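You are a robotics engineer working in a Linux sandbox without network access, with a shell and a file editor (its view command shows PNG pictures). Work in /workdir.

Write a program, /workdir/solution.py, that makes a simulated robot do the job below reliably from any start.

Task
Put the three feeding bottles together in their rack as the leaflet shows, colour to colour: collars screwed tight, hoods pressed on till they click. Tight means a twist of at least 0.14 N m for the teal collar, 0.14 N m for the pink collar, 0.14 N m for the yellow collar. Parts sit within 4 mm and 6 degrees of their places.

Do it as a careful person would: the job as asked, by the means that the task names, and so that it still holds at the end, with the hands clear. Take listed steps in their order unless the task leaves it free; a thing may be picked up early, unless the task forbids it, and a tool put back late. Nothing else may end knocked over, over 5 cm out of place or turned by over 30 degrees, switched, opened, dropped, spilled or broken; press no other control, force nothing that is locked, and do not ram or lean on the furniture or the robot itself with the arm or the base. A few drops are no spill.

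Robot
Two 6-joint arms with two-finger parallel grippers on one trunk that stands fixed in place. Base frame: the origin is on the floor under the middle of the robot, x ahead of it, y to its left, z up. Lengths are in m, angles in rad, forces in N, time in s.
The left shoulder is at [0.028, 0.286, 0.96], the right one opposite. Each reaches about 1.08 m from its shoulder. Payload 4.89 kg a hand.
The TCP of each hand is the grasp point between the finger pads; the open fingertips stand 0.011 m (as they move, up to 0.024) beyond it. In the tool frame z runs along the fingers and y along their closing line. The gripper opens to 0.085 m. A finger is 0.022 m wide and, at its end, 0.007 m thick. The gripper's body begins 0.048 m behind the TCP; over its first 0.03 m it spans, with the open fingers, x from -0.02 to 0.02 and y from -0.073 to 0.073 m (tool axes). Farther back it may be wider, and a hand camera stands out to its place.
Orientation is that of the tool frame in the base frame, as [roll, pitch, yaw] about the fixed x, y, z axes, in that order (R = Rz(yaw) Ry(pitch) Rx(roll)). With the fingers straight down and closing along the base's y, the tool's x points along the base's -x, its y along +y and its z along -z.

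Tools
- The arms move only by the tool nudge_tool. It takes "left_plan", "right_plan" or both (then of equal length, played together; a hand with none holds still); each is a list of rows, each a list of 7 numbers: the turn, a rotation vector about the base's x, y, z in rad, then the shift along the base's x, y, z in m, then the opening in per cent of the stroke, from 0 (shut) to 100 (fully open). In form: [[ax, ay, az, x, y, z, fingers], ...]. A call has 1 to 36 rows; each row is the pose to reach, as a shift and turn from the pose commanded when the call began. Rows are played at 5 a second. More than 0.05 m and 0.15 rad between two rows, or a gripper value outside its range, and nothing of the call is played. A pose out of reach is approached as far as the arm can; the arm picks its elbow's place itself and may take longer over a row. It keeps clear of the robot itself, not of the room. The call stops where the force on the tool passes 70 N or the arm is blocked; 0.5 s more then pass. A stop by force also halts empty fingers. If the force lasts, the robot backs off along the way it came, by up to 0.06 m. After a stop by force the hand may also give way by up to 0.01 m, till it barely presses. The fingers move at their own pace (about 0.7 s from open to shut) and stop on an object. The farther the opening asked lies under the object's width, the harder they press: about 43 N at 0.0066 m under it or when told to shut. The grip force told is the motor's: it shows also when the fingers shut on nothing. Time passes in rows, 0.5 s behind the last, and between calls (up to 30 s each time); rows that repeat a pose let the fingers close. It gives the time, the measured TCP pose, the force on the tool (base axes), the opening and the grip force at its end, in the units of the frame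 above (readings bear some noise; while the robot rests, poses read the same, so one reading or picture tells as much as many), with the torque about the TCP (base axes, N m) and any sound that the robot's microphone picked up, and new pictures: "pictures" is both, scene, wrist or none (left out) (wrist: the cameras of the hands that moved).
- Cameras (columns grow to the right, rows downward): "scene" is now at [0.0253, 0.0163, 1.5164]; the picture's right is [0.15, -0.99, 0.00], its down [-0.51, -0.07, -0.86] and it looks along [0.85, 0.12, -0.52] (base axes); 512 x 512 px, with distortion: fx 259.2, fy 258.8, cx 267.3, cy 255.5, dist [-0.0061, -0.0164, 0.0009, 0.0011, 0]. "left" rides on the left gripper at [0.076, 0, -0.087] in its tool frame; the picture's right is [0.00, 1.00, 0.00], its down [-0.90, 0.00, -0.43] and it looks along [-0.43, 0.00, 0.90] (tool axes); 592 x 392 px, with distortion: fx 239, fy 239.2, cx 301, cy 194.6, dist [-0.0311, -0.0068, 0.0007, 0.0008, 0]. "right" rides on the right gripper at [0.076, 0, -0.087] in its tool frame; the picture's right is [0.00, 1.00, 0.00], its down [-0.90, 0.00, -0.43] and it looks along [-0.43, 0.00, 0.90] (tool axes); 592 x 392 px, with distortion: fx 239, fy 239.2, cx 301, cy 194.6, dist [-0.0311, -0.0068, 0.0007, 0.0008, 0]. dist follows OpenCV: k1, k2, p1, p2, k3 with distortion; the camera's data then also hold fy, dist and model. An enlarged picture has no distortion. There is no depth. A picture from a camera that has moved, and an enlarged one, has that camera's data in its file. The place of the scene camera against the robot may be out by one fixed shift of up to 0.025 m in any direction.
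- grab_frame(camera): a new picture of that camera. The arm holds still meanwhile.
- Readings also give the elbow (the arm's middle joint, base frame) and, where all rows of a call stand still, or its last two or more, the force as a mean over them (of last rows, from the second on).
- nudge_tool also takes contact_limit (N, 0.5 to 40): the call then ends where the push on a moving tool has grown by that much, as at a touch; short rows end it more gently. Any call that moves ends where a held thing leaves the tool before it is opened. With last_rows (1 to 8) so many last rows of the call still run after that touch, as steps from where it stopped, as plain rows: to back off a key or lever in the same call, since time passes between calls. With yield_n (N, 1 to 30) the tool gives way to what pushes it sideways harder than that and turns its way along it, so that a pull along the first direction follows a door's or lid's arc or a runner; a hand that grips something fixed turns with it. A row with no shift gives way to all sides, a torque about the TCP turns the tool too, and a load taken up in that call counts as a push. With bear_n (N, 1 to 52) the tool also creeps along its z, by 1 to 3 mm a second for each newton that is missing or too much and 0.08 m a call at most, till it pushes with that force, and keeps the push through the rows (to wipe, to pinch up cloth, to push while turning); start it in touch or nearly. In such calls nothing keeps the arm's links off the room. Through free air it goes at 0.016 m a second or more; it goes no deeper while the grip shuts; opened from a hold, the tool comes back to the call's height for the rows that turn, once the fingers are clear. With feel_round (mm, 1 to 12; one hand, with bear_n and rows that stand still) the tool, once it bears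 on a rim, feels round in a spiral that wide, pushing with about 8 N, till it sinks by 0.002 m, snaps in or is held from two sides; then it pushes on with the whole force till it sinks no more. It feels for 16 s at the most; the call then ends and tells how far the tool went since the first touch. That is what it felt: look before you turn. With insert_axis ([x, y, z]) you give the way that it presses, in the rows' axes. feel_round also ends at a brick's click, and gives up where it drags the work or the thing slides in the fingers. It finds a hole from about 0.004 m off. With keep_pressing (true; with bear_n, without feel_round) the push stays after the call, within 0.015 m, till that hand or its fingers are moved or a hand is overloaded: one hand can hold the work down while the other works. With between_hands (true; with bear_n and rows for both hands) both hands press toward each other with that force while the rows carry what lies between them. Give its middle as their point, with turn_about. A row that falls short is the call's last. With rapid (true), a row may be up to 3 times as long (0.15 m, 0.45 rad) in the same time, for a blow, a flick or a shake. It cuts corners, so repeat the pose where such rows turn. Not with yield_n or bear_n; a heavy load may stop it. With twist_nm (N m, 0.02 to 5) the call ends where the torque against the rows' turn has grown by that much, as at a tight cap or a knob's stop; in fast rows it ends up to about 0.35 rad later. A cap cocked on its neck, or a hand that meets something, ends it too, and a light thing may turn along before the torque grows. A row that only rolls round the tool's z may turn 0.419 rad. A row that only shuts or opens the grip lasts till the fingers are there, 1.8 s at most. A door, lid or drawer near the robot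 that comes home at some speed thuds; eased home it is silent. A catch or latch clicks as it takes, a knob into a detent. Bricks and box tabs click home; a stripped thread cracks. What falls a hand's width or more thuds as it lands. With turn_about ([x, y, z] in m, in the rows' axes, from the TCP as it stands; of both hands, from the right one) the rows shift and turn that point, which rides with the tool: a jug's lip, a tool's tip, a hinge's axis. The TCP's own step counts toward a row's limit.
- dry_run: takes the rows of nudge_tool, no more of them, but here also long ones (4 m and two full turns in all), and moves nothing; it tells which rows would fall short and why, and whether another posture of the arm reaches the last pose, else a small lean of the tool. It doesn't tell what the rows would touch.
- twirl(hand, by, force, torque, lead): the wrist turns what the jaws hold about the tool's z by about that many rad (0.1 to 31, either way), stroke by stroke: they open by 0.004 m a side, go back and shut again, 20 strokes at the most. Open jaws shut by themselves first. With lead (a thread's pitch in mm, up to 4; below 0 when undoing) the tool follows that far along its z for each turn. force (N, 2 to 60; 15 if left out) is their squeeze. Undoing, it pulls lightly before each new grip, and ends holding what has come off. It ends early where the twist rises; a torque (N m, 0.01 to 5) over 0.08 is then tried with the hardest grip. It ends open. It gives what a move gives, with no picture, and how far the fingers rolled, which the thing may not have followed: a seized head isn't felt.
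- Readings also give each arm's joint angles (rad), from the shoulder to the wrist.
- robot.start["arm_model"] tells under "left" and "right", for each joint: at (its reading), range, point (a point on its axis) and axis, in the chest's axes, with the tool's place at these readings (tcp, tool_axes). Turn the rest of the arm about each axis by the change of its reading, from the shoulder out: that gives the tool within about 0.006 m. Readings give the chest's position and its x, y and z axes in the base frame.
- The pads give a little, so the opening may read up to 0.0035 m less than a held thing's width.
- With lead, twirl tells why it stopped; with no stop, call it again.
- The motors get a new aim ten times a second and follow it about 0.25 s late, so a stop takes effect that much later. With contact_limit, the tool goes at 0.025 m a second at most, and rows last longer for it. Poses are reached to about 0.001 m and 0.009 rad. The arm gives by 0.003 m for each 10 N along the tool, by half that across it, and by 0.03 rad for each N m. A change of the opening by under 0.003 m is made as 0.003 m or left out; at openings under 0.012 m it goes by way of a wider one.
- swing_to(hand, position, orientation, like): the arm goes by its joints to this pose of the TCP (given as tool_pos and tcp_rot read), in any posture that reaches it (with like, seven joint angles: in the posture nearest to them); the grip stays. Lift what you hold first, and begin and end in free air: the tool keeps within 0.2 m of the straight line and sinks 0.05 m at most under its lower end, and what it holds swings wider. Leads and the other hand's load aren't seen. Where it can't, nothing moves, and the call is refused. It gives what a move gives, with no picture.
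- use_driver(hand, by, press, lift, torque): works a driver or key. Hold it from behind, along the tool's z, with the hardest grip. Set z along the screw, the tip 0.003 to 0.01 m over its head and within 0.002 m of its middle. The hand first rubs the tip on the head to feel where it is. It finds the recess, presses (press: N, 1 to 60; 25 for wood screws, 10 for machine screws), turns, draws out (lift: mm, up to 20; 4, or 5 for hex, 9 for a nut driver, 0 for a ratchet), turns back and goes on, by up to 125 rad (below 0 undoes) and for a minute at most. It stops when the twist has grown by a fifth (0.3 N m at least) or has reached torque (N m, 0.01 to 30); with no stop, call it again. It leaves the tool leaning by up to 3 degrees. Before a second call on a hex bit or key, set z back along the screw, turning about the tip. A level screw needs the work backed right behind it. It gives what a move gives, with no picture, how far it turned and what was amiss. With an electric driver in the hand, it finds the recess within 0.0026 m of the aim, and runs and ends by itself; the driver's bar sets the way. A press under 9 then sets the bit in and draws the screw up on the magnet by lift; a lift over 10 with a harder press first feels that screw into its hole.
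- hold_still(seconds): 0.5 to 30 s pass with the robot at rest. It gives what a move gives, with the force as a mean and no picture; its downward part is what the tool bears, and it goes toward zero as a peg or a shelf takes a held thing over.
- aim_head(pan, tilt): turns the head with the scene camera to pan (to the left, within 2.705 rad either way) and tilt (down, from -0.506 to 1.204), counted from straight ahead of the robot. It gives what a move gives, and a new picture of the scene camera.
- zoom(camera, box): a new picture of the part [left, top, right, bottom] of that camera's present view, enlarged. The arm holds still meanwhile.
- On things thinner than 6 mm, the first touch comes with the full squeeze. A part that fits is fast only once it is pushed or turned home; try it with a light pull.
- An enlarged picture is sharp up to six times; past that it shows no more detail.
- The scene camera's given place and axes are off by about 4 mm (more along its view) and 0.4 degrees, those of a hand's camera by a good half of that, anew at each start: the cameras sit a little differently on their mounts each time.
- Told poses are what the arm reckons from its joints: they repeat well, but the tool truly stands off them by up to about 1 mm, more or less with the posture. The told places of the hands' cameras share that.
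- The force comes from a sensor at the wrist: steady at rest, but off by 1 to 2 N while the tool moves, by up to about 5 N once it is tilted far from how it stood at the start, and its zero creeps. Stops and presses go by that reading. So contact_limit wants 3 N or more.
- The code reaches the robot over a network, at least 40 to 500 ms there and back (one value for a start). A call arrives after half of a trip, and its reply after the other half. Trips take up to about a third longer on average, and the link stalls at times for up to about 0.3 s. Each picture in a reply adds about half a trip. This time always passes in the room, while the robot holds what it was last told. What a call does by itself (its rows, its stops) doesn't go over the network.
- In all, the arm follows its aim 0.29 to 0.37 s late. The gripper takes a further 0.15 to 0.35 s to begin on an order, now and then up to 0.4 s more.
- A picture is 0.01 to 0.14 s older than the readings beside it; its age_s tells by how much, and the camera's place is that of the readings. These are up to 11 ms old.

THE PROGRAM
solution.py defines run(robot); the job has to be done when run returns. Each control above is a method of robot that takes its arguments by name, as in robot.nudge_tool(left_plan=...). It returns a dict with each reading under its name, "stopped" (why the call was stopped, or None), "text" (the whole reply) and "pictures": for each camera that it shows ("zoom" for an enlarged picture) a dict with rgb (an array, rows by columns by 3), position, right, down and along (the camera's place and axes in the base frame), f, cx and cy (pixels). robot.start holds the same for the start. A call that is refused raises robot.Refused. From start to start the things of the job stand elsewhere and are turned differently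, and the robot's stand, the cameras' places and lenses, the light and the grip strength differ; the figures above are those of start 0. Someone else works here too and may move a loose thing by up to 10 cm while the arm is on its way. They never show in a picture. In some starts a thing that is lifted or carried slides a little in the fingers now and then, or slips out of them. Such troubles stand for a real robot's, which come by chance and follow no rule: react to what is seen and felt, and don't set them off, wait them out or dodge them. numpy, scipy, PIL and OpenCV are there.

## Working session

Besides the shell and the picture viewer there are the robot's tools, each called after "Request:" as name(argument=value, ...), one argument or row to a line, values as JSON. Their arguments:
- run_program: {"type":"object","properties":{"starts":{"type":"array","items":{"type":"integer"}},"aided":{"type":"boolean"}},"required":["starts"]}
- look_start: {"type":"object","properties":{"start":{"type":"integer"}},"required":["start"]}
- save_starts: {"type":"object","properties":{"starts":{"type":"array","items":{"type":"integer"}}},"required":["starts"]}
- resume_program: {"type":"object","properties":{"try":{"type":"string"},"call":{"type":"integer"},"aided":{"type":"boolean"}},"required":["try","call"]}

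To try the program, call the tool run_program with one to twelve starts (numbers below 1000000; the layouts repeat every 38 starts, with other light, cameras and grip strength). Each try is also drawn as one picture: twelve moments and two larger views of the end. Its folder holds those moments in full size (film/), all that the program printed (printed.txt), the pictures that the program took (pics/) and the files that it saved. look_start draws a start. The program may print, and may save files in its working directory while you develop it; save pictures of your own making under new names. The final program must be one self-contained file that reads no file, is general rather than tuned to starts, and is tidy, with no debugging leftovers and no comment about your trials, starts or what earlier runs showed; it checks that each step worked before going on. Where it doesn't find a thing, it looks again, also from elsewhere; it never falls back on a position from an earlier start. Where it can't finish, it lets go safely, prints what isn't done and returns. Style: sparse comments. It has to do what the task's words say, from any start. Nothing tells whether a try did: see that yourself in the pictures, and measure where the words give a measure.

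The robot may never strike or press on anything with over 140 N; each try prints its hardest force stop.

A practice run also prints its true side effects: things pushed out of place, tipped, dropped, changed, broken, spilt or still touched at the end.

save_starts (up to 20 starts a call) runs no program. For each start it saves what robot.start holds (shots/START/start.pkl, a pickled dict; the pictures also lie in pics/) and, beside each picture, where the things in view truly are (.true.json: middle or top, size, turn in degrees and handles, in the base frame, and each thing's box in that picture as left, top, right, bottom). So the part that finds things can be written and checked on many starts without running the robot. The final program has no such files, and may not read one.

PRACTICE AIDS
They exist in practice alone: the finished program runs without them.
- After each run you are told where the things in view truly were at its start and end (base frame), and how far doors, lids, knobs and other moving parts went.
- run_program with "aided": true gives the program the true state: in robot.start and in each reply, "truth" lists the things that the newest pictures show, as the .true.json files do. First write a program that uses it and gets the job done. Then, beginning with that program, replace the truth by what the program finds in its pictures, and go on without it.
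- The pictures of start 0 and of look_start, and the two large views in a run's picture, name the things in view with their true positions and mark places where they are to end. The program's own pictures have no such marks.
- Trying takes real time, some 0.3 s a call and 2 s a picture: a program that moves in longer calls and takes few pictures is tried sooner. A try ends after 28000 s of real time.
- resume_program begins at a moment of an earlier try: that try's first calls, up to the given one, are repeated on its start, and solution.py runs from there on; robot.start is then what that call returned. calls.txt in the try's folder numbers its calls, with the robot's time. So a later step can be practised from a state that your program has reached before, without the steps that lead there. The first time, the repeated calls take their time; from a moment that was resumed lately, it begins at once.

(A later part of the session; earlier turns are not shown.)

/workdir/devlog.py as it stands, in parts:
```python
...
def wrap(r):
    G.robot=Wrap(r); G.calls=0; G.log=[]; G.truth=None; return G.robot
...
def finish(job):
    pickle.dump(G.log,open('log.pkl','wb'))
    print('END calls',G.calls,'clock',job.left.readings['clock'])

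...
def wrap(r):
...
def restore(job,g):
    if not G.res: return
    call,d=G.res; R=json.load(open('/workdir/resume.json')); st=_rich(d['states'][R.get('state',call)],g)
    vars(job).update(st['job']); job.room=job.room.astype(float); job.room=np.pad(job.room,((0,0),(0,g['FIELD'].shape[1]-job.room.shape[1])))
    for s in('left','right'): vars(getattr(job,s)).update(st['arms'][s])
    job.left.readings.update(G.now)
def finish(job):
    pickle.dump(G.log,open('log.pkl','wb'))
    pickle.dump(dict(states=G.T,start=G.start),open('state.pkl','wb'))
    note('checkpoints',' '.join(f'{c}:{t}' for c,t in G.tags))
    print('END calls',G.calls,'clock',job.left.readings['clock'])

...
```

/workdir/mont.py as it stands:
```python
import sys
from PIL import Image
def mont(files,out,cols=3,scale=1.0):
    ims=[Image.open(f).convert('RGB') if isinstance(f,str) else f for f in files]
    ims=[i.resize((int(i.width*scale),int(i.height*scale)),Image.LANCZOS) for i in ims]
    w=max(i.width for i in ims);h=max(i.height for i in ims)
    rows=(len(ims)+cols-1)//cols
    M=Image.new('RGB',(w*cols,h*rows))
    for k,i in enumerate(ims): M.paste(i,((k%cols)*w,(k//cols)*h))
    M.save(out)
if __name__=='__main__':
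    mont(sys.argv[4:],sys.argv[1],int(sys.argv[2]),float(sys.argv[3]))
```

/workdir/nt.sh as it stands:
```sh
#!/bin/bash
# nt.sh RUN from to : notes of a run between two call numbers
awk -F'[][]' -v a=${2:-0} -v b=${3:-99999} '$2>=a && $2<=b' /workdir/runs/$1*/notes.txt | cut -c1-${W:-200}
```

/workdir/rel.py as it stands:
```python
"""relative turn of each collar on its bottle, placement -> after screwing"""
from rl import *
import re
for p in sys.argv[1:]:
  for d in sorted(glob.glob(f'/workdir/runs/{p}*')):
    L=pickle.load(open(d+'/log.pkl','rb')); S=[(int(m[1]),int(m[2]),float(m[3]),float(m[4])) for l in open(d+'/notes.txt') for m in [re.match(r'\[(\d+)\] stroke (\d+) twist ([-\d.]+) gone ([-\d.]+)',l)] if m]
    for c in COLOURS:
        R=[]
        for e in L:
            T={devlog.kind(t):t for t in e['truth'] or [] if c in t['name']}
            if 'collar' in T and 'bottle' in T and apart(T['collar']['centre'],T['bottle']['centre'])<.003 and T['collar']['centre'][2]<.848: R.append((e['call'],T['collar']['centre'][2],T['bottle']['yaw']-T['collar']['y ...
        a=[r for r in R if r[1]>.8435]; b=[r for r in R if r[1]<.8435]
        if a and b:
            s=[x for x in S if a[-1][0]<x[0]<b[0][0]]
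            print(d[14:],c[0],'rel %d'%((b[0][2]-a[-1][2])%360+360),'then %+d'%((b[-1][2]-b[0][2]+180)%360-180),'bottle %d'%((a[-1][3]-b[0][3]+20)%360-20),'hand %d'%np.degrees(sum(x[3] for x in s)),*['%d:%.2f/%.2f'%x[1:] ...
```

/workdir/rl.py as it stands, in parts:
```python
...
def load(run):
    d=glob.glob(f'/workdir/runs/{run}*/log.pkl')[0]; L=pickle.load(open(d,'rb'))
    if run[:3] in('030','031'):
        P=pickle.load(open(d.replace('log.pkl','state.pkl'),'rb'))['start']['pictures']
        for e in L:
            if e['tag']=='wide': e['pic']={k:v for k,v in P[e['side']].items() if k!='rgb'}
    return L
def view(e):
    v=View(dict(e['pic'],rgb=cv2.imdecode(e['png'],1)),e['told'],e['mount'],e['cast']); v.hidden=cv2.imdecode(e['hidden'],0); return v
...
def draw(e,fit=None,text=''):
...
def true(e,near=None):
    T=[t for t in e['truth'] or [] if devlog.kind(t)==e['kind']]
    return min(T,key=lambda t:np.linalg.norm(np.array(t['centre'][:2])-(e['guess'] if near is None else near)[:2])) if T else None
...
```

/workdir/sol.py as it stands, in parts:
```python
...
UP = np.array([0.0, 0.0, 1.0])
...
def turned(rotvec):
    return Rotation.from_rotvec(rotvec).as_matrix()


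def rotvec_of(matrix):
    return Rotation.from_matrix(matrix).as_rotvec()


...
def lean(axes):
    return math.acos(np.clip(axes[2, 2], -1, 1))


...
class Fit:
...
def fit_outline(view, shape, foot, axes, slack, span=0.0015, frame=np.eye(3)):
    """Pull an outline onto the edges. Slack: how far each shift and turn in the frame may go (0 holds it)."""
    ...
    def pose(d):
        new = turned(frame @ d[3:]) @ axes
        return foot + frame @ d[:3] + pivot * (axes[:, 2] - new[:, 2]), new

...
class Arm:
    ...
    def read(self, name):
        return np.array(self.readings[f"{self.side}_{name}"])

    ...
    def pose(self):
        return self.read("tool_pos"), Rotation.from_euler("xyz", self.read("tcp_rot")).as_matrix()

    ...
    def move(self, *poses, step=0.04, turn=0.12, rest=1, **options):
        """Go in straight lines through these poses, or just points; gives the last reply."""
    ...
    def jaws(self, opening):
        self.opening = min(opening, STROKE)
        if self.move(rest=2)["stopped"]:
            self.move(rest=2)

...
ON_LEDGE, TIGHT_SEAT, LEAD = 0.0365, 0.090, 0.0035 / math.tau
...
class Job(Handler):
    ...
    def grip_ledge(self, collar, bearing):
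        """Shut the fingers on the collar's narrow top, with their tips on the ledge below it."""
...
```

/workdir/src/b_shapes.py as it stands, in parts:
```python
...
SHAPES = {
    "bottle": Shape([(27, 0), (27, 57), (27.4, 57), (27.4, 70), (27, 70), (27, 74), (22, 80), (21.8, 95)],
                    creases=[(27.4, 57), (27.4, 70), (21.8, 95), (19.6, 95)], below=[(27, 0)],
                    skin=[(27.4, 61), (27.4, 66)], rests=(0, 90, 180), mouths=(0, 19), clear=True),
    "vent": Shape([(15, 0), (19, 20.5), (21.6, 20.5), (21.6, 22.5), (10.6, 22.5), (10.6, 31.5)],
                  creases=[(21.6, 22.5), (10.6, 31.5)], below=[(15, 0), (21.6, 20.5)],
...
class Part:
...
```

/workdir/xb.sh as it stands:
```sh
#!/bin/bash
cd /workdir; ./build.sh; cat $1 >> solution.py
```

```bash
cd /workdir; cat > x/twist.py <<'E'

def run(robot):
    robot = devlog.wrap(robot); job = Job(robot); devlog.restore(job, globals())
    arm = job.left; arm.opening = 0.062
    at, axes = arm.pose
    collar = Part("collar", "pink", at - ON_LEDGE * UP)
    for push, turn, angle, limit in ((30, .025, .3, 2), (30, .025, .3, 2), (30, .06, .5, 2), (30, .06, .5, 2), (40, .025, .3, 2), (40, .06, .5, 2), (30, .025, .3, .45), (30, .025, .3, .6), (30, .06, .5, .6), (20, .06, .5, .45), (20, .06, .5, .6)):
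        job.grip_ledge(collar, angle / 2)
        (p, a), rest = arm.pose, arm.read("ft_torque")[2]
        r = arm.move(*[p] * 5, (p, turned(-angle * UP) @ a), turn=turn, rest=0, bear_n=push, twist_nm=limit)
        print(push, turn, limit, "gone %.3f Tz %.2f Fz %.0f" % (-rotvec_of(arm.pose[1] @ a.T)[2], arm.read("ft_torque")[2] - rest, arm.read("ft_force")[2]), (r["stopped"] or "")[:20], r.get("heard") or "")
        arm.jaws(0.062)
    devlog.finish(job)
E
./xb.sh x/twist.py; cat > /tmp/m.py <<'E'
import sys; sys.path.insert(0,'/workdir')
from rl import *
ims=[]
for e in load('032_start28'):
    if e['tag']=='held' and e['call'] in(304,307,319):
        v=view(e); t=true(e); c=np.array(t['centre']); at,axes=e['pose']; best=None
        for p in np.radians(np.arange(-25,26,2)):
            ax=turned(p*axes[:,1])@e['fit'][1]
            f=fit_outline(v,SHAPES['collar'],c-ax[:,2]*.011,ax,(.0005,.0007,.0005,0,.008,0),frame=axes)
            if best is None or f.score>best.score: best=f
        print(e['call'],'logged %.2f'%e['fit'][2],'from truth %.2f lean %.0f'%(best.score,np.degrees(lean(best.axes))),t['tilt'],'shift vs guess (tool)',np.round((best.foot-e['guess'])@axes*1e3,1),'world',np.round((best.foot-e['guess'])*1e3,1))
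        ims+=[draw(e),draw(e,(best.foot,best.axes,best.score))]
mont(ims[:4],'/workdir/v/a.png',2,1)
E
python3 /tmp/m.py; W=150 ./nt.sh 032_start28 292 302
```

```text
304 logged 0.55 from truth 0.65 lean 17 17 shift vs guess (tool) [ 3.1 -0.1 -4.3] world [-3.   0.4  4.4]
307 logged 0.62 from truth 0.44 lean 4 0 shift vs guess (tool) [ 4.6  0.7 -2.2] world [-4.9  1.5  0.7]
319 logged 0.64 from truth 0.50 lean 16 7 shift vs guess (tool) [ 0.1 -0.2 -5.4] world [-2.2  0.1  4.9]
[292] inspect L collar ok [ 840.5 -139.8  744.1] s0.78 v1.00 lean0 t1.00 err 0.5 0.2 0.1 t0
[296] inspect L collar ok [ 840.4 -139.9  744.8] s0.76 v1.00 lean0 t1.00 err 0.4 0.1 0.8 t0
[298] inspect L collar ok [ 840.6 -140.2  744.6] s0.74 v1.00 lean0 t1.00 err 0.6 -0.2 0.6 t0
[299] grip collar tilt 0.00 cost 0.5 gap 16 swing -0.3 pitch 0.30 L p=836.9 -135.6 768.8 F=-0.1 0.2 1.5 Tz=0.02 w=54.0 g=24
```

Request:
resume_program(
  try="032_start23",
  call=421,
  aided=true,
)

```text
start 23: the program ran to its end; ended at 881 s after 51 calls; force stops 0; side effects: none; picture: runs/034_start23/film.png
truly, at the start (base frame, m): bottle rack middle [0.794, 0.187, 0.754], turned -148.0 degrees; teal feeding bottle middle [0.855, 0.455, 0.791], turned -90.0 degrees; air vent middle [0.767, 0.541, 0.76], turned -100.0 degrees; bottle teat middle [0.743, -0.051, 0.764], turned -97.0 degrees; pink feeding bottle middle [0.815, 0.373, 0.791], turned 42.0 degrees; air vent middle [0.716, 0.455, 0.76], turned -170.0 degrees; bottle teat middle [0.742, -0.121, 0.764], turned 29.0 degrees; yellow feeding bottle middle [0.855, 0.54, 0.791], turned -90.0 degrees; air vent middle [0.735, 0.37, 0.76], turned -90.0 degrees; bottle teat middle [0.724, -0.22, 0.764], turned -97.0 degrees;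 teal collar middle [0.803, -0.229, 0.755], turned -97.0 degrees; bottle hood middle [0.902, -0.069, 0.767], turned -97.0 degrees; pink collar middle [0.823, -0.06, 0.755], turned -97.0 degrees; bottle hood middle [0.892, -0.154, 0.767], turned -97.0 degrees; yellow collar middle [0.817, -0.133, 0.755], turned 1.0 degrees; bottle hood middle [0.882, -0.238, 0.767], turned -97.0 degrees
truly, at the end (base frame, m): bottle rack middle [0.793, 0.187, 0.754], turned -148.0 degrees; teal feeding bottle middle [0.865, 0.233, 0.793], turned -129.0 degrees; air vent middle [0.72, 0.141, 0.837], turned -131.0 degrees; bottle teat middle [0.865, 0.233, 0.863], turned -99.0 degrees; pink feeding bottle middle [0.794, 0.187, 0.793], turned 92.0 degrees; bottle teat middle [0.795, 0.187, 0.863], turned 113.0 degrees; yellow feeding bottle middle [0.72, 0.142, 0.793], turned -107.0 degrees; bottle teat middle [0.719, 0.141, 0.863], turned -90.0 degrees; teal collar middle [0.865, 0.233, 0.841], turned 39.0 degrees; bottle hood middle [0.902, -0.069, 0.767], turned -97.0 degrees; pink collar middle [0.794, 0.187, 0.841], turned -177.0 degrees; bottle hood middle [0.892, -0.154, 0.767], turned -97.0 degrees; yellow collar middle [0.817, -0.133, 0.755], turned 1.0 degrees; bottle hood middle [0.882, -0.238, 0.767], turned -97.0 degrees; bottle leaflet middle [1.079, 0.174, 0.873], turned -94.0 degrees; bottle tray middle [0.79, 0.455, 0.745], turned -90.0 degrees
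30 0.025 2 gone 0.288 Tz 0.26 Fz 28  
30 0.025 2 gone 0.290 Tz 0.18 Fz 30  
30 0.06 2 gone 0.487 Tz 0.33 Fz 30  
30 0.06 2 gone 0.487 Tz 0.28 Fz 29  
40 0.025 2 gone 0.280 Tz 0.35 Fz 40  
40 0.06 2 gone 0.485 Tz 0.43 Fz 41  
30 0.025 0.45 gone 0.110 Tz -0.02 Fz 3 stopped in row 12 (l 
30 0.025 0.6 gone 0.288 Tz 0.25 Fz 31  
30 0.06 0.6 gone 0.088 Tz -0.01 Fz 4 stopped in row 8 (le 
20 0.06 0.45 gone 0.466 Tz -0.02 Fz 1 stopped in row 14 (l 
20 0.06 0.6 gone 0.492 Tz 0.20 Fz 19  
END calls 472 clock 880.7
```

```bash
cd /workdir && ls && cat build.sh && wc -l src/*.py && cat src/g_job.py
```

```text
__pycache__
build.sh
ce.py
data
dev.py
devlog.py
fe.py
he.py
ie.py
kin.py
mont.py
nt.sh
pics
re_eval.py
rel.py
resume.json
rl.py
runs
shots
sm.sh
sol.py
solution.py
src
src_v024
src_v032
start0
sub.py
tl.py
tr.sh
v
vis.py
we.py
we2.py
x
xb.sh
#!/bin/bash
# ./build.sh [out]  dev build;  ./build.sh final  strips the #DBG lines into solution.py
cd /workdir
if [ "$1" = final ]; then cat src/*.py | grep -v '#DBG' > solution.py
else (echo "import sys; sys.path.insert(0,'/workdir')"; cat src/*.py) > ${1:-solution.py}; fi
   62 src/a_head.py
  223 src/b_shapes.py
  274 src/c_view.py
   91 src/d_find.py
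  210 src/e_arm.py
  328 src/f_scene.py
  487 src/g_job.py
 1675 total


# ---------------------------------------------------------------- moving parts

PLAY = 0.013
SWINGS = np.radians(np.arange(-105, 106, 15))
PITCH_RANGE = (-1.05, 0.7)


@dataclass
class Plan:
    cost: float
    at: np.ndarray
    axes: np.ndarray
    gap: float = 0.0


def upright_pitch(axis):
    """The hand's pitch that makes this direction of the tool frame point up."""
    return math.atan2(-axis[0], -axis[2])


def best_rest(kind, pitch):
    """For a load that is upright at a pitch of the hand: the least tilt it can be left at, and the pitch for that."""
    for rest in SHAPES[kind].rests:
        wanted = pitch - math.copysign(rest, pitch)
        possible = float(np.clip(wanted, *PITCH_RANGE))
        if abs(wanted - possible) <= (0.2 if rest else HANDLING[kind].rights):
            return rest, possible
    return np.pi, float(np.clip(pitch, *PITCH_RANGE))


class Handler(Scene):
    def best_plan(self, arm, plans, opening, skip):
        """The cheapest of some plans that is in reach, counting how near it comes to the neighbours."""
        points = hand_points(opening)
        for plan in plans:
            plan.gap = self.clearance(plan.at + points @ plan.axes.T, skip)
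            plan.cost += np.interp(plan.gap, (-0.02, 0.001, 0.003, 0.008, 0.02), (20, 3, 0.8, 0.1, 0))
        for plan in sorted(plans, key=lambda plan: plan.cost):
            joints = arm.wrist(plan.at, plan.axes)
            if joints is not None and arm.reaches(plan.at + UP * self.headroom(arm, plan.at, plan.axes), plan.axes):
                if self.clearance(joints - 0.08 * UP) > 0.06:
                    return plan
        return None

    def grips_along(self, arm, part, most_tilt):
        grip, plans = HANDLING[part.kind].along, []
        leaning = turned(part.tilt * unit(np.cross(UP, part.axes[:, 2])))
        for swing, tilt, (rank, tips) in itertools.product(SWINGS, np.arange(0, most_tilt + 0.01, 0.1),
                                                           enumerate(grip.levels)):
            if not tilt or abs(swing) < 1.1:
                axes = leaning @ tool_axes(arm.outward(part.foot) + swing, tilt)
                at = part.foot + part.axes[:, 2] * (tips + 0.011 * math.sin(tilt)) - axes[:, 2] * fingertip(grip.width)
                plans.append(Plan(0.12 * abs(swing) + 1.5 * tilt + 0.3 * rank, at, axes))
        return plans

    def grips_across(self, arm, part):
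        """Grips on a fallen part; the cheap ones let the wrist turn it upright, or toward that."""
        grip, axis, plans = HANDLING[part.kind].across, part.axes[:, 2], []
        outward, points = arm.outward(part.middle), hand_points(grip.width + PLAY)
        swings = SWINGS if part.tilt > 2.95 else [wrapped(bearing_of(way * axis) - outward) for way in (1, -1)]
        for swing, pitch, roll, level, depth in itertools.product(swings, np.linspace(*PITCH_RANGE, 15),
                                                                  (0, -0.3, 0.3), grip.levels, (0.01, 0.005)):
            if abs(swing) > 2.5 or (roll and part.tilt > 2.95):
                continue
            axes = turned(roll * axis) @ tool_axes(outward + swing, pitch)
            at = part.foot + level * axis - axes[:, 2] * (fingertip(grip.width) - depth)
            upright = upright_pitch(axis @ axes)
            rest, release = best_rest(part.kind, upright)
            spare = abs(abs(upright - release) - rest)
            low = at + points @ axes.T
            low = low[low[:, 2] < TABLE + 0.09]
            unknown = (self.room[cells_of(low)] == 0) & (self.off_trays(low) > 0.02) & (self.off_rack(low) > 0.02)
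            plans.append(Plan(1.5 * rest + 0.5 * spare + 0.12 * abs(swing) + abs(roll) + 40 * (0.01 - depth)
                              + 0.4 * ((pitch + 0.15) ** 2 + (release + 0.15) ** 2)
                              + 0.01 * (unknown & (part.gap(low) > 0.02)).sum(), at, axes))
        return plans

    def plan_grip(self, arm, part, most_tilt=0.8):
        """The best pose of the hand on a part, or None; and the grip that goes with it."""
        along = part.tilt < UPRIGHT_ENOUGH
        grip = HANDLING[part.kind].along if along else HANDLING[part.kind].across
        plans = self.grips_along(arm, part, most_tilt) if along else self.grips_across(arm, part)
        # The way up is planned as if the part were held already.
        arm.load = part.moved(-plans[0].at @ plans[0].axes, plans[0].axes.T)
        plan = self.best_plan(arm, plans, grip.width + PLAY, [part])
        arm.load = None
        return plan, grip

    def plan_release(self, arm, spot, skip=(), pitch=None):
        """A pose of the hand that sets its load on a spot: upright, or as it comes with a given pitch of the hand."""
        up, plans = arm.load.axes[:, 2], []
        side = unit(vec(0, 1, 0) - up[1] * up)
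        facing = np.array([np.cross(side, up), side, up]) if pitch is None else tool_axes(0, pitch)
        for swing in SWINGS:
            axes = turned((arm.outward(spot) + swing) * UP) @ facing
            at = spot - arm.load.moved(np.zeros(3), axes).spot
            lowest = (at + hand_points(arm.grip.width) @ axes.T)[:, 2].min()
            plans.append(Plan(0.12 * abs(swing), at + UP * max(0, self.floor(spot)[2] + 0.002 - lowest), axes))
        return self.best_plan(arm, plans, arm.grip.width + PLAY, skip)

    def confirm(self, arm, part, near=False):
        """Make sure that a loose part is still there, and how; gives how far its place had to be corrected."""
        if near:
            seen = self.inspect(arm, part, 0.005, [part], near)
        else:
            seen = self.inspect(arm, part, 0.015, [part], tilts=(0.35, *part.shape.rests[1:]))
        if not seen or not (near or seen.part.colour == part.colour):
            raise Trouble(f"the {part.kind} is no longer where it was")
        before, now = part.middle, self.settled(seen.part)
        part.foot, part.axes = now.foot, now.axes
        return part.middle - before

    def pick(self, arm, part):
        self.look_at(arm, part.middle, 0.4 if part.kind == "bottle" else 0.2)
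        self.confirm(arm, part)
        plan, grip = self.plan_grip(arm, part)
        if plan is None:
            raise Trouble(f"the {part.kind} is out of reach")
        if part.tilt < UPRIGHT_ENOUGH:
            hover = part.axes[:, 2] * (part.shape.height + 0.012 - grip.levels[0])
        else:
            hover = UP * (part.top + 0.012 - (plan.at + plan.axes[:, 2] * fingertip(grip.width))[2])
        self.travel(arm, plan.at + hover, plan.axes, grip.width + PLAY)
        if arm.feel(plan.at + self.confirm(arm, part, near=True)) > 0.003:
            raise Trouble(f"something is in the way of gripping the {part.kind}")
        self.confirm(arm, part, near=True)
        arm.jaws(grip.shut)
        note("grip", part.kind, "tilt %.2f cost %.1f gap %.0f swing %.1f pitch %.2f" % (part.tilt, plan.cost, plan.gap * 1e3, arm.swing(*arm.pose), upright_pitch(plan.axes[2])), arm)  #DBG
        if part.kind not in SOFT and abs(arm.width - grip.width + 0.001) > 0.003:
            arm.jaws(grip.width + PLAY)
            raise Trouble(f"the fingers missed the {part.kind}")
        at, axes = arm.pose
        arm.grip, arm.load = grip, Part(part.kind, part.colour, (part.foot - at) @ axes * vec(1, 0, 1),
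                                        tool_axes(0, upright_pitch(part.axes[:, 2] @ axes)).T)
        self.loose.remove(part)
        arm.glide(at + 0.03 * UP, step=0.006, rest=0)
        self.rise(arm)

    def lower(self, arm, spot, skip=(), pitch=None):
        """Bring the load down on a spot by feel and let it go there; gives it, or None if it sticks on the way."""
        def planned():
            plan = self.plan_release(arm, spot, skip, pitch)
            if plan is None:
                raise Trouble(f"no way to set the {arm.load.kind} down")
            return plan.at, plan.axes

        handling = HANDLING[arm.load.kind]
        at, axes = planned()
        self.travel(arm, at + handling.entry * UP, axes)
        if arm.check_load() > 0.001:
            at, axes = planned()
        arm.glide((at + handling.entry * UP, axes), step=0.01)
        arm.feel(at - 0.001 * UP)
        short = arm.pose[0][2] - at[2]
        note("lower", arm.load.kind, "short %.1f" % (short * 1e3), arm)  #DBG
        if short > handling.short:
            arm.glide(at + handling.entry * UP, step=0.01)
            return None
        part, arm.load = arm.load.moved(*arm.pose), None
        arm.jaws(arm.grip.width + PLAY)
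        return part

    def free_spots(self, arms, size):
        """Bare places that these arms reach with ease, the best first; on a tray nothing can roll away."""
        on_tray = -self.off_trays(FIELD) - 0.006
        room = np.min([np.maximum(self.room, on_tray), self.off_rack(FIELD)]
                      + [part.gap(FIELD) for part in self.standing()], 0)
        way = np.array([np.linalg.norm((FIELD - arm.root)[..., :2], axis=-1) for arm in arms])
        merit = (np.minimum(room, 0.075) + 0.02 * (on_tray > 0) - 0.02 * way.max(0)
                 - 0.5 * np.maximum(np.abs(way - 0.7).max(0) - 0.12, 0))
        return [self.floor(FIELD[cell]) for cell in peaks(np.where(room > size + 0.008, merit, -1), 21, -1)[:8]]

    def put_aside(self, arm, arms):
        """Set the load down where these arms reach it, as near to upright as the wrist can turn it."""
        arm.check_load()
        kind, shape = arm.load.kind, arm.load.shape
        upright = upright_pitch(arm.load.axes[:, 2])
        rest, pitch = best_rest(kind, upright)
        pitch = None if pitch == upright else pitch
        spots = self.free_spots(arms, max(shape.radius, shape.height / 2 * bool(rest)))
        plans = [(self.plan_release(arm, spot, (), pitch), spot) for spot in spots]
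        spots = [(plan.cost + 0.3 * rank, spot) for rank, (plan, spot) in enumerate(plans) if plan]
        for _, spot in sorted(spots, key=lambda option: option[0])[:3]:
            note("aside", kind, np.round(spot, 3), "upright at %.2f rest %.2f" % (upright, rest), pitch)  #DBG
            part = self.lower(arm, spot, (), pitch)
            if part:
                self.loose.append(part if rest else Part(kind, part.colour, spot))
                self.rise(arm)
                return self.loose[-1]
        raise Trouble(f"no free place for the {kind}")

    def hand_for(self, part):
        if part.tilt < UPRIGHT_ENOUGH:
            plan, _ = self.plan_grip(self.left, part, 0.3)
            awkward = plan is None or plan.gap < 0.002
            return self.right if awkward and self.plan_grip(self.right, part)[0] else self.left
        plans = [self.plan_grip(arm, part)[0] for arm in self.arms]
        costs = [plan.cost if plan else np.inf for plan in plans]
        return self.right if costs[1] + 0.5 < costs[0] else self.left

    def choose(self, kind, colour):
        parts = [part for part in self.loose if part.kind == kind and (kind not in CODED or part.colour == colour)]
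        if not parts:
            raise Trouble(f"no {kind} is in sight")
        # What lies on the rack comes first, as it may be in the way.
        return min(parts, key=lambda part: apart(part.foot, self.left.root) - (self.off_rack(part.middle) < 0))

    def fetch(self, part):
        """Get a part upright into the left hand."""
        arm = self.hand_for(part)
        for _ in range(5):
            self.pick(arm, part)
            if arm is self.left and arm.grip is HANDLING[part.kind].along:
                return
            part = self.put_aside(arm, {arm, self.left})
            arm = self.hand_for(part) if part.tilt else self.left
        raise Trouble(f"the {part.kind} won't stand up")

    def let_go(self, arm):
        """Set down whatever the hand holds, where it is if need be, and take the hand away."""
        if arm.load:
            try:
                self.put_aside(arm, [arm])
            except Trouble:
                if arm.load:
                    at, axes = arm.pose
                    arm.feel(at - UP * (arm.load.moved(at, axes).spot[2] - TABLE))
                    arm.load = None
                    arm.jaws(arm.grip.width + PLAY)
        self.park(arm)


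# ---------------------------------------------------------------- the job

ON_LEDGE, TIGHT_SEAT, LEAD = 0.0365, 0.090, 0.0035 / math.tau
TIGHT_TWIST, MOST_TWIST = 0.2, 0.3
ATTEMPTS = 6


class Job(Handler):
    def __init__(self, robot):
        super().__init__(robot)
        self.rack_shift, self.fastened, self.checked = np.zeros(3), set(), False

    def sight_top(self, colour):
        """Look anew at what the next part goes onto: a hole of the rack, or the top of a stack."""
        arm, stack = self.left, self.stacks[colour]
        if not stack:
            hole = self.hole(colour) + RACK.height * UP
            self.look_at(arm, hole)
            view = self.close_up(arm, hole + ring(0.045, 0)[0])
            fit = fit_rack(view, self.rack.foot, bearing_of(self.rack.axes[:, 0]), 0.006, 1)
            keep("rack", arm, view, "rack", self.rack.foot, fit, bool(fit), {})  #DBG
            if not fit:
                raise Trouble("the rack is no longer where it was")
            self.set_rack(fit)
            return
        top = stack[-1]
        self.look_at(arm, top.middle)
        seen = self.inspect(arm, top, 0.008, stack, near=True)
        if not seen:
            raise Trouble(f"the {colour} bottle is no longer as it was")
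        top.foot[:2] = seen.part.foot[:2]

    def add(self, colour, kind):
        arm, stack = self.left, self.stacks[colour]
        self.fetch(self.choose(kind, colour))
        arm.sounds = ""
        for _ in range(3):
            self.sight_top(colour)
            arm.check_load()
            seat = self.seat(colour, kind)
            if self.lower(arm, seat.foot, stack):
                break
        else:
            raise Trouble(f"the {kind} won't go on")
        stack.append(seat)
        self.fastened.discard((colour, kind))
        self.rise(arm)
        if not self.is_seated(colour, kind):
            stack.pop()
            raise Trouble(f"the {kind} isn't seen in its place")

    def grip_ledge(self, collar, bearing):
        """Shut the fingers on the collar's narrow top, with their tips on the ledge below it."""
        arm = self.left
        for _ in range(3):
            arm.glide((collar.foot + ON_LEDGE * UP, tool_axes(bearing)), turn=0.3, step=0.004)
            arm.jaws(0.04)
            width = arm.width
            if 0.045 < width < 0.052:
                if arm.read("ft_force")[2] > 3:
                    collar.foot[2] = arm.pose[0][2] - ON_LEDGE
                return
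            note("ledge missed", arm)  #DBG
            arm.jaws(0.062)
            collar.foot[2] += 0.003 if width > 0.05 else -0.003
        raise Trouble("the fingers missed the collar's ledge")

    def stroke(self, collar, angle, push, turn):
        """Press a collar down, which holds its bottle fast in the rack, and turn it; gives the twist and the turn."""
        arm = self.left
        try:
            self.grip_ledge(collar, angle / 2)
            (at, axes), rest = arm.pose, arm.read("ft_torque")[2]
            stopped = arm.move(*[at] * 5, (at, turned(-angle * UP) @ axes), turn=turn, rest=0,
                               bear_n=push, twist_nm=MOST_TWIST)["stopped"]
            twist = MOST_TWIST if stopped and "torque" in stopped else arm.read("ft_torque")[2] - rest
            gone = -rotvec_of(arm.pose[1] @ axes.T)[2]
            note("stroke", push, "twist %.2f gone %.2f z0 %.1f" % (twist, gone, at[2] * 1e3), (stopped or "")[8:17], arm)  #DBG
        finally:
            arm.jaws(0.062)
        collar.foot[2] = max(TABLE + TIGHT_SEAT, collar.foot[2] - gone * LEAD)
        return twist, gone

    def screw(self, colour):
        arm, stack = self.left, self.stacks[colour]
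        collar = stack[-1]
        self.sight_top(colour)
        self.travel(arm, collar.foot + UP * 0.06, tool_axes(1.1), 0.062)
        for _ in range(8):
            if self.stroke(collar, 2.2, 15, 0.2)[0] > 0.1 and collar.foot[2] < TABLE + TIGHT_SEAT + 0.002:
                break
        for push in (30, 30, 30, 40, 40, 50):
            twist, gone = self.stroke(collar, 0.6, push, 0.025)
            if twist > TIGHT_TWIST and (gone < 0.15 or twist < MOST_TWIST):
                break
        else:
            raise Trouble("the collar won't come tight")
        self.rise(arm)
        seen = self.inspect(arm, collar, 0.004, stack, near=True, depth=0.006)
        if not seen or seen.part.foot[2] > TABLE + TIGHT_SEAT + 0.003:
            raise Trouble("the collar is fast but not down")
        collar.foot = np.r_[seen.part.foot[:2], TABLE + TIGHT_SEAT]
        self.fastened.add((colour, "collar"))

    def press(self, colour):
        def clicked():
            return "snap" in arm.sounds or "click" in arm.sounds

        arm, hood = self.left, self.stacks[colour][-1]
        top = hood.foot + UP * (hood.shape.height + fingertip(0))
        self.travel(arm, top + 0.012 * UP, tool_axes(arm.outward(top)), 0)
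        if not 0.002 < arm.feel(top - 0.006 * UP, 3) < 0.012:
            raise Trouble("the hood isn't felt where it belongs")
        note("hood touch", arm)  #DBG
        for push in (15, 25, 35, 45, 52):
            if not clicked():
                arm.move(rest=8, bear_n=push, keep_pressing=True)
                note("press", push, arm, arm.sounds)  #DBG
        if not clicked():
            raise Trouble("the hood didn't click")
        self.fastened.add((colour, "hood"))
        arm.sounds = ""
        arm.glide(top + 0.03 * UP, step=0.01)

    def holes_in_reach(self, shift):
        return all(self.left.reaches(self.hole(c) + shift + 0.2 * UP, tool_axes(0), 0.012) for c in COLOURS)

    def follow_rack(self, shift):
        """Find the rack after sliding it, and keep count of how far it has been slid."""
        before = self.rack.foot
        self.set_rack(replace(self.rack, foot=before + shift))
        self.rack_shift += shift
        self.look_at(self.left, self.rack.foot + 0.1 * UP, 0.3)
        if not self.find_rack(self.left, self.left.picture()):
            raise Trouble("the rack is not in sight")
        self.rack_shift += self.rack.foot - before - shift
        note("rack shift", np.round(self.rack_shift * 1e3))  #DBG

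    def draw_rack_in(self):
        """Slide the empty rack along the table until the hand can work upright over each hole."""
        arm, rack = self.left, self.rack
        border, options = rack.foot + RACK.contour(None, 0.004)[0] @ rack.axes.T, []
        for axis, sign in itertools.product((0, 1), (-1, 1)):
            way = sign * rack.axes[:, axis]
            far = next((d for d in np.arange(0.01, 0.16, 0.005) if self.holes_in_reach(d * way)), None)
            if far:
                fresh = border[self.off_rack(border + far * way) > 0.02] + far * way
                options.append(((self.room[cells_of(fresh)] == 0).any() + far + 0.03 * axis, far, way, axis))
        if not options:
            raise Trouble("the rack is out of reach")
        _, far, way, axis = min(options, key=lambda option: option[0])
        hole = rack.foot + (0.085 * way if axis == 0 else 0) + 0.013 * UP
        bearing = arm.outward(hole) + wrapped(4 * (bearing_of(way) - arm.outward(hole))) / 4
        axes = tool_axes(bearing, 0 if arm.reaches(hole + 0.15 * UP, tool_axes(bearing)) else 0.25)
        at = hole - axes[:, 2] * fingertip(0)
        self.travel(arm, at + 0.025 * UP, axes, 0)
        if arm.feel(at) > 0.004:
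            raise Trouble("the fingers missed the rack's hole")
        arm.move(at + (far + 0.018) * way, step=0.005, contact_limit=20)
        note("drag", far, arm)  #DBG
        arm.glide(arm.pose[0] - 0.012 * way)
        self.follow_rack(far * way)

    def push_rack_back(self):
        arm, rack = self.left, self.rack
        local = self.rack_shift @ rack.axes
        axis = int(np.abs(local).argmax())
        way, far = -np.sign(local[axis]) * rack.axes[:, axis], abs(local[axis])
        axes = tool_axes(bearing_of(way), 0.45)
        wall = rack.foot - way * (RACK.half[axis] + 0.011) + 0.013 * UP - axes[:, 2] * fingertip(0.03)
        self.travel(arm, wall - 0.02 * way, axes, 0.03)
        arm.move(wall + far * way, step=0.005, contact_limit=20)
        note("push", arm)  #DBG
        arm.glide(arm.pose[0] - 0.03 * way)
        self.follow_rack(far * way)

    def fit_on(self, colour, kind):
        self.checked = False
        if len(self.stacks[colour]) == KINDS.index(kind):
            self.add(colour, kind)
        if kind == "collar":
            self.screw(colour)
        if kind == "hood":
            self.press(colour)

    def check_all(self):
        for colour in COLOURS:
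            self.take_stock(colour)
        self.checked = True

    def start_afresh(self):
        for arm in self.arms:
            if arm.load:
                self.put_aside(arm, [arm])
        self.look_around()

    def is_done(self, colour, kind):
        in_place = len(self.stacks[colour]) > KINDS.index(kind)
        return in_place and (kind not in ("collar", "hood") or (colour, kind) in self.fastened)

    def steps_left(self):
        """What remains to be done, in the leaflet's order: each step's name, action and whether it can be begun."""
        steps = []
        if self.rack and not any(self.stacks.values()) and not self.holes_in_reach(np.zeros(3)):
            steps.append(("drawing the rack in", self.draw_rack_in, True))
        for (index, kind), colour in itertools.product(enumerate(KINDS), COLOURS):
            if not self.is_done(colour, kind):
                steps.append((f"the {colour} set's {kind}", partial(self.fit_on, colour, kind),
                              not index or self.is_done(colour, KINDS[index - 1])))
        if not self.checked:
            steps.append(("the last check", self.check_all, True))
        if np.linalg.norm(self.rack_shift) > 0.02:
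            steps.append(("pushing the rack back", self.push_rack_back, True))
        return steps

    def work(self):
        """Take step after step; after any trouble, empty the hands and look at everything again."""
        tries, sure = Counter(), False
        sure = devlog.sure()  #DBG
        while True:
            steps = self.steps_left() if sure else [("looking around", self.start_afresh, True)]
            name, action = next(((name, action) for name, action, ready in steps if ready and tries[name] < ATTEMPTS),
                                (None, None))
            if not action:
                return
            tries[name] += 1
            checkpoint(self, name.replace("the ", "").replace(" set's ", "-") * sure)  #DBG
            try:
                action()
                tries["looking around"], sure = 0, True
            except (Trouble, ValueError) as trouble:
                print(f"Trouble with {name}: {trouble}")
                note("TROUBLE", name, trouble, devlog.where(trouble))  #DBG
                sure = False


def run(robot):
    robot = devlog.wrap(robot)  #DBG
    job = Job(robot)
    devlog.restore(job, globals())  #DBG
    try:
        job.work()
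    except devlog.Enough: return devlog.finish(job)  #DBG
    finally:
        for arm in job.arms:
            if devlog.G.calls >= devlog.G.until: break  #DBG
            try:
                job.let_go(arm)
            except Trouble as trouble:
                print(f"Trouble with clearing the {arm.side} hand: {trouble}")
    devlog.finish(job)  #DBG
    left = [name for name, _, _ in job.steps_left()]
    print("Not done: " + ", ".join(left) if left else "The three bottles are put together.")
```

```bash
cd /workdir && cat src/a_head.py src/e_arm.py
```

```text
"""Assemble three feeding bottles in their rack.

The left hand does the assembly, the right one hands over what lies out of its reach.
Parts are found with the hand cameras, by fitting their outlines to the picture's edges.
"""
import itertools
import math
from collections import Counter
from dataclasses import dataclass, field, replace
from functools import partial
import devlog  #DBG
from devlog import note, keep, checkpoint  #DBG

import cv2
import numpy as np
from scipy import ndimage, optimize
from scipy.spatial.transform import Rotation

UP = np.array([0.0, 0.0, 1.0])
TABLE = 0.740


class Trouble(Exception):
    """A step did not work out."""


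def vec(*values):
    return np.array(values, float)


def unit(v):
    return v / np.maximum(np.linalg.norm(v, axis=-1, keepdims=True), 1e-12)


def turned(rotvec):
    return Rotation.from_rotvec(rotvec).as_matrix()


def rotvec_of(matrix):
    return Rotation.from_matrix(matrix).as_rotvec()


def heading(angle):
    return vec(math.cos(angle), math.sin(angle), 0)


def bearing_of(v):
    return math.atan2(v[1], v[0])


def wrapped(angle):
    return (angle + np.pi) % math.tau - np.pi


def apart(a, b):
    return float(np.linalg.norm(np.asarray(a)[:2] - np.asarray(b)[:2]))


def lean(axes):
    return math.acos(np.clip(axes[2, 2], -1, 1))



# ---------------------------------------------------------------- the arms

STROKE = 0.085
# Along a finger: distance from its tip, thickness, half width.
FINGER = [(0, 0.007, 0.011), (0.005, 0.008, 0.011), (0.01, 0.009, 0.011), (0.02, 0.011, 0.011), (0.03, 0.013, 0.011),
          (0.04, 0.022, 0.015), (0.05, 0.031, 0.02), (0.06, 0.031, 0.02)]


def tool_axes(bearing, tilt=0.0):
    """Fingers down and leaning toward the bearing; the camera rides on the other side."""
    return turned(bearing * UP) @ turned(vec(0, -tilt, 0)) @ np.diag([-1.0, 1, -1])


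def fingertip(opening):
    """How far the fingertips stand beyond the TCP."""
    return math.sqrt(0.0575 ** 2 - (opening / 2 - 0.0056) ** 2) - 0.033


def finger_points(opening, side, sections=FINGER):
    return np.array([(x * half, side * (opening / 2 + y * thick), fingertip(opening) - back)
                     for back, thick, half in sections for x in (-1, -0.5, 0, 0.5, 1) for y in (0, 1)])


def hand_points(opening):
    """Points on the outside of the hand and its camera, in the tool frame."""
    palm = list(itertools.product((-0.02, 0, 0.02), np.linspace(-0.065, 0.065, 7), (-0.048, -0.078)))
    camera = list(itertools.product((0.05, 0.075, 0.1), (-0.025, 0, 0.025), (-0.072, -0.11)))
    wrist = [ring(0.045, z, 0.02)[0] for z in (-0.085, -0.12, -0.16)]
    return np.vstack([finger_points(opening, -1), finger_points(opening, 1), palm, camera, *wrist])


class Arm:
    def __init__(self, robot, readings, side):
        self.robot, self.readings, self.side = robot, readings, side
        self.model = {key: np.array(value) for key, value in robot.start["arm_model"][side].items()}
        self.chest = np.array(readings["chest position"])
        self.root = self.chest + self.model["point"][0]
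        self.lens = picture = robot.start["pictures"][side]
        at, axes = self.pose
        self.eye = (picture["position"] - at) @ axes
        self.eye_axes = np.array([picture[key] for key in ("right", "down", "along")]) @ axes
        self.mount, self.cast, self.calibrated = np.zeros(6), np.zeros(2), False
        self.opening = min(self.width, STROKE)
        self.load, self.grip, self.sounds = None, None, ""

    def call(self, control, **arguments):
        try:
            reply = getattr(self.robot, control)(**arguments)
        except self.robot.Refused as refusal:
            raise Trouble(f"{control} was refused: {refusal}") from None
        self.readings.update(reply)
        self.sounds += str(reply.get("heard") or "")
        return reply

    def read(self, name):
        return np.array(self.readings[f"{self.side}_{name}"])

    @property
    def pose(self):
        return self.read("tool_pos"), Rotation.from_euler("xyz", self.read("tcp_rot")).as_matrix()

    @property
    def width(self):
        return float(self.read("grip_width"))

    def outward(self, point):
        return bearing_of(point - self.root)

    def swing(self, at, axes):
        """How far the hand is turned from facing outward."""
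        return wrapped(bearing_of(axes[:, 1]) - np.pi / 2 - self.outward(at))

    def chain(self, joints):
        """The tool's pose at these joint angles, and each joint's point and axis."""
        turn, shift, points, axes = np.eye(3), self.chest, [], []
        for point, axis, angle in zip(self.model["point"], self.model["axis"], joints - self.model["at"]):
            points.append(turn @ point + shift)
            axes.append(turn @ axis)
            turn = turn @ cv2.Rodrigues(axis * angle)[0]
            shift = points[-1] - turn @ point
        return turn @ self.model["tcp"] + shift, turn @ self.model["tool_axes"].T, np.array(points), np.array(axes)

    def wrist(self, at, axes, margin=0.008):
        """Where the wrist's joints are at a pose; None if that is out of reach."""
        goal, joints = at + margin * heading(self.outward(at)), self.model["at"].copy()
        for _ in range(30):
            tcp, now, points, spins = self.chain(joints)
            error = np.r_[goal - tcp, 0.3 * cv2.Rodrigues(axes @ now.T)[0].ravel()]
            if np.linalg.norm(error) < 0.0005:
                return points[4:]
            jacobian = np.vstack([np.cross(spins, tcp - points).T, 0.3 * spins.T])
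            step = np.linalg.solve(jacobian.T @ jacobian + 1e-4 * np.eye(len(joints)), jacobian.T @ error)
            joints = np.clip(joints + step * min(1, 0.4 / np.abs(step).max()), *self.model["range"].T)
        return None

    def reaches(self, at, axes, margin=0.008):
        return self.wrist(at, axes, margin) is not None

    def move(self, *poses, step=0.04, turn=0.12, rest=1, **options):
        """Go in straight lines through these poses, or just points; gives the last reply."""
        start = at, axes = self.pose
        rows = []
        for pose in poses:
            to, to_axes = pose if isinstance(pose, tuple) else (pose, axes)
            spin = rotvec_of(to_axes @ axes.T)
            count = max(1, math.ceil(np.linalg.norm(to - at) / step), math.ceil(np.linalg.norm(spin) / turn))
            rows += [(at + (to - at) * s, turned(spin * s) @ axes) for s in np.arange(1, count + 1) / count]
            at, axes = to, to_axes
        rows += [(at, axes)] * rest
        for first in range(0, len(rows), 36):
            batch = rows[first:first + 36]
            plan = [np.r_[rotvec_of(r @ start[1].T), p - start[0], 100 * self.opening / STROKE].tolist()
                    for p, r in batch]
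            reply = self.call("nudge_tool", **{f"{self.side}_plan": plan}, **options)
            if reply["stopped"]:
                note("stop", reply["stopped"][:150] if "as much as was asked" not in reply["stopped"] else "touch", self)  #DBG
                break
            start = batch[-1]
        return reply

    def loosened(self, stopped):
        """Whether a move was stopped for a load that is still there after all."""
        if self.load and stopped and "left the tool" in stopped:
            self.check_load()
            return True
        return False

    def glide(self, pose, **options):
        """A move through free air, made good if it ends off its goal."""
        goal = pose if isinstance(pose, tuple) else (pose, self.pose[1])
        for _ in range(4):
            stopped = self.move(goal, **options)["stopped"]
            if stopped and not self.loosened(stopped):
                raise Trouble(f"the {self.side} arm was stopped: {stopped}")
            miss = np.linalg.norm(self.pose[0] - goal[0])
            if miss < 0.0015:
                return
        if miss > 0.005:
            raise Trouble(f"the {self.side} arm fell short")

    def feel(self, point, force=4.0):
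        """Go toward a point until something is touched; gives the way that is left."""
        left = np.inf
        for _ in range(4):
            stopped = self.move(point, step=0.003, rest=0, contact_limit=force)["stopped"]
            if self.loosened(stopped):
                continue
            before, left = left, float(np.linalg.norm(self.pose[0] - point))
            # The sensor's noise can pass for a touch, so a touch counts once it repeats.
            if not stopped or left < 0.002 or before - left < 0.001:
                break
        return float(np.linalg.norm(self.pose[0] - point))

    def jaws(self, opening):
        self.opening = min(opening, STROKE)
        if self.move(rest=2)["stopped"]:
            self.move(rest=2)

    def camera(self):
        at, axes = self.pose
        return at + axes @ self.eye, self.eye_axes @ axes.T

    def view(self, picture):
        view = View(picture, self.camera(), self.mount, self.cast)
        at, axes = self.pose
        for side in (-1, 1):
            pad, knuckle = (finger_points(self.width, side, part) for part in (FINGER[:5], FINGER[4:]))
            view.hide(at + pad @ axes.T)
            view.hide(at + np.vstack([knuckle, [(0.02, side * y, -0.06) for y in (0.01, 0.075)]]) @ axes.T)
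        view.hide(at + np.array(list(itertools.product((-0.02, 0.02), (-0.03, 0.03), (-0.052, -0.06)))) @ axes.T)
        return view

    def picture(self):
        return self.view(self.call("grab_frame", camera=self.side)["pictures"][self.side])

    def zoom(self, points, margin=0.01):
        """An enlarged picture that takes in these points."""
        eye, axes = self.camera()
        rays = (np.asarray(points) - eye) @ axes.T
        pixels = rays[:, :2] / rays[:, 2:] * self.lens["f"] + (self.lens["cx"], self.lens["cy"])
        size = vec(*self.lens["rgb"].shape[1::-1])
        extent = np.ptp(pixels, axis=0) + 2 * margin * self.lens["f"] / rays[:, 2].mean()
        extent = size * np.clip((extent / size).max(), 1 / 6, 1)
        corner = np.clip((pixels.min(0) + pixels.max(0) - extent) / 2, 0, size - extent)
        box = [int(x) for x in np.r_[corner, corner + extent]]
        return self.view(self.call("zoom", camera=self.side, box=box)["pictures"]["zoom"])

    def grips(self):
        return self.read("finger_force") > (0.7 if self.load.kind in SOFT else 7)

    def check_load(self):
        """See how the load sits in the fingers; gives how far its foot is from where it was thought to be."""
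        if not self.grips():
            self.move(rest=3)
        at, axes = self.pose
        part = self.load.moved(at, axes)
        view = self.zoom(np.vstack([part.hull(), part.hull() - 0.02 * UP]), 0.006)
        squash = min(1, self.width / self.grip.width) if part.kind in SOFT else 1
        fit = fit_held(view, part, axes, at + axes[:, 2] * (fingertip(self.width) - 0.006), squash)
        slid = float(np.linalg.norm(fit.foot - part.foot))
        keep("held", self, view, part.kind, part.foot, fit, True, {})  #DBG
        note("   moved", np.round((fit.foot - part.foot) @ axes * 1e3, 1), self)  #DBG
        if fit.score > 0.42 and (self.grips() or slid < 0.004):
            self.load = Part(part.kind, part.colour, (fit.foot - at) @ axes, axes.T @ fit.axes)
            return slid
        if not self.grips():
            self.load = None
            raise Trouble(f"the {part.kind} slipped out of the fingers")
        return 0.0
```

```bash
cd /workdir && cat x/twist.py; ls runs | tail; for r in runs/033_start23 runs/034_start23; do echo $r; grep -h -i "stroke\|twist" $r/printed.txt $r/*.txt 2>/dev/null | head -50; done; cat nt.sh sm.sh
```

```text
def run(robot):
    robot = devlog.wrap(robot); job = Job(robot); devlog.restore(job, globals())
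    arm = job.left; arm.opening = 0.062
    at, axes = arm.pose
    collar = Part("collar", "pink", at - ON_LEDGE * UP)
    for push, turn, angle, limit in ((30, .025, .3, 2), (30, .025, .3, 2), (30, .06, .5, 2), (30, .06, .5, 2), (40, .025, .3, 2), (40, .06, .5, 2), (30, .025, .3, .45), (30, .025, .3, .6), (30, .06, .5, .6), (20, .06, .5, .45), (20, .06, .5, .6)):
        job.grip_ledge(collar, angle / 2)
        (p, a), rest = arm.pose, arm.read("ft_torque")[2]
        r = arm.move(*[p] * 5, (p, turned(-angle * UP) @ a), turn=turn, rest=0, bear_n=push, twist_nm=limit)
        print(push, turn, limit, "gone %.3f Tz %.2f Fz %.0f" % (-rotvec_of(arm.pose[1] @ a.T)[2], arm.read("ft_torque")[2] - rest, arm.read("ft_force")[2]), (r["stopped"] or "")[:20], r.get("heard") or "")
        arm.jaws(0.062)
    devlog.finish(job)
032_start23
032_start24
032_start25
032_start26
032_start27
032_start28
032_start29
032_start32
033_start23
034_start23
runs/033_start23
runs/034_start23
#!/bin/bash
# nt.sh RUN from to : notes of a run between two call numbers
awk -F'[][]' -v a=${2:-0} -v b=${3:-99999} '$2>=a && $2<=b' /workdir/runs/$1*/notes.txt | cut -c1-${W:-200}
#!/bin/bash
# summary of runs: troubles, odd stops, tilts
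for d in /workdir/runs/$1*; do echo "== $(basename $d)"; grep "TROUBLE\|HEARD\|stop stopped\|drag\|push \|survey {'" $d/notes.txt | grep -v "torque grew" | sed 's/; the commanded pose is now the measured one//; s/stopped in row [0-9]* //' | cut -c1-${W:-150} | head -${N:-10}; done
```

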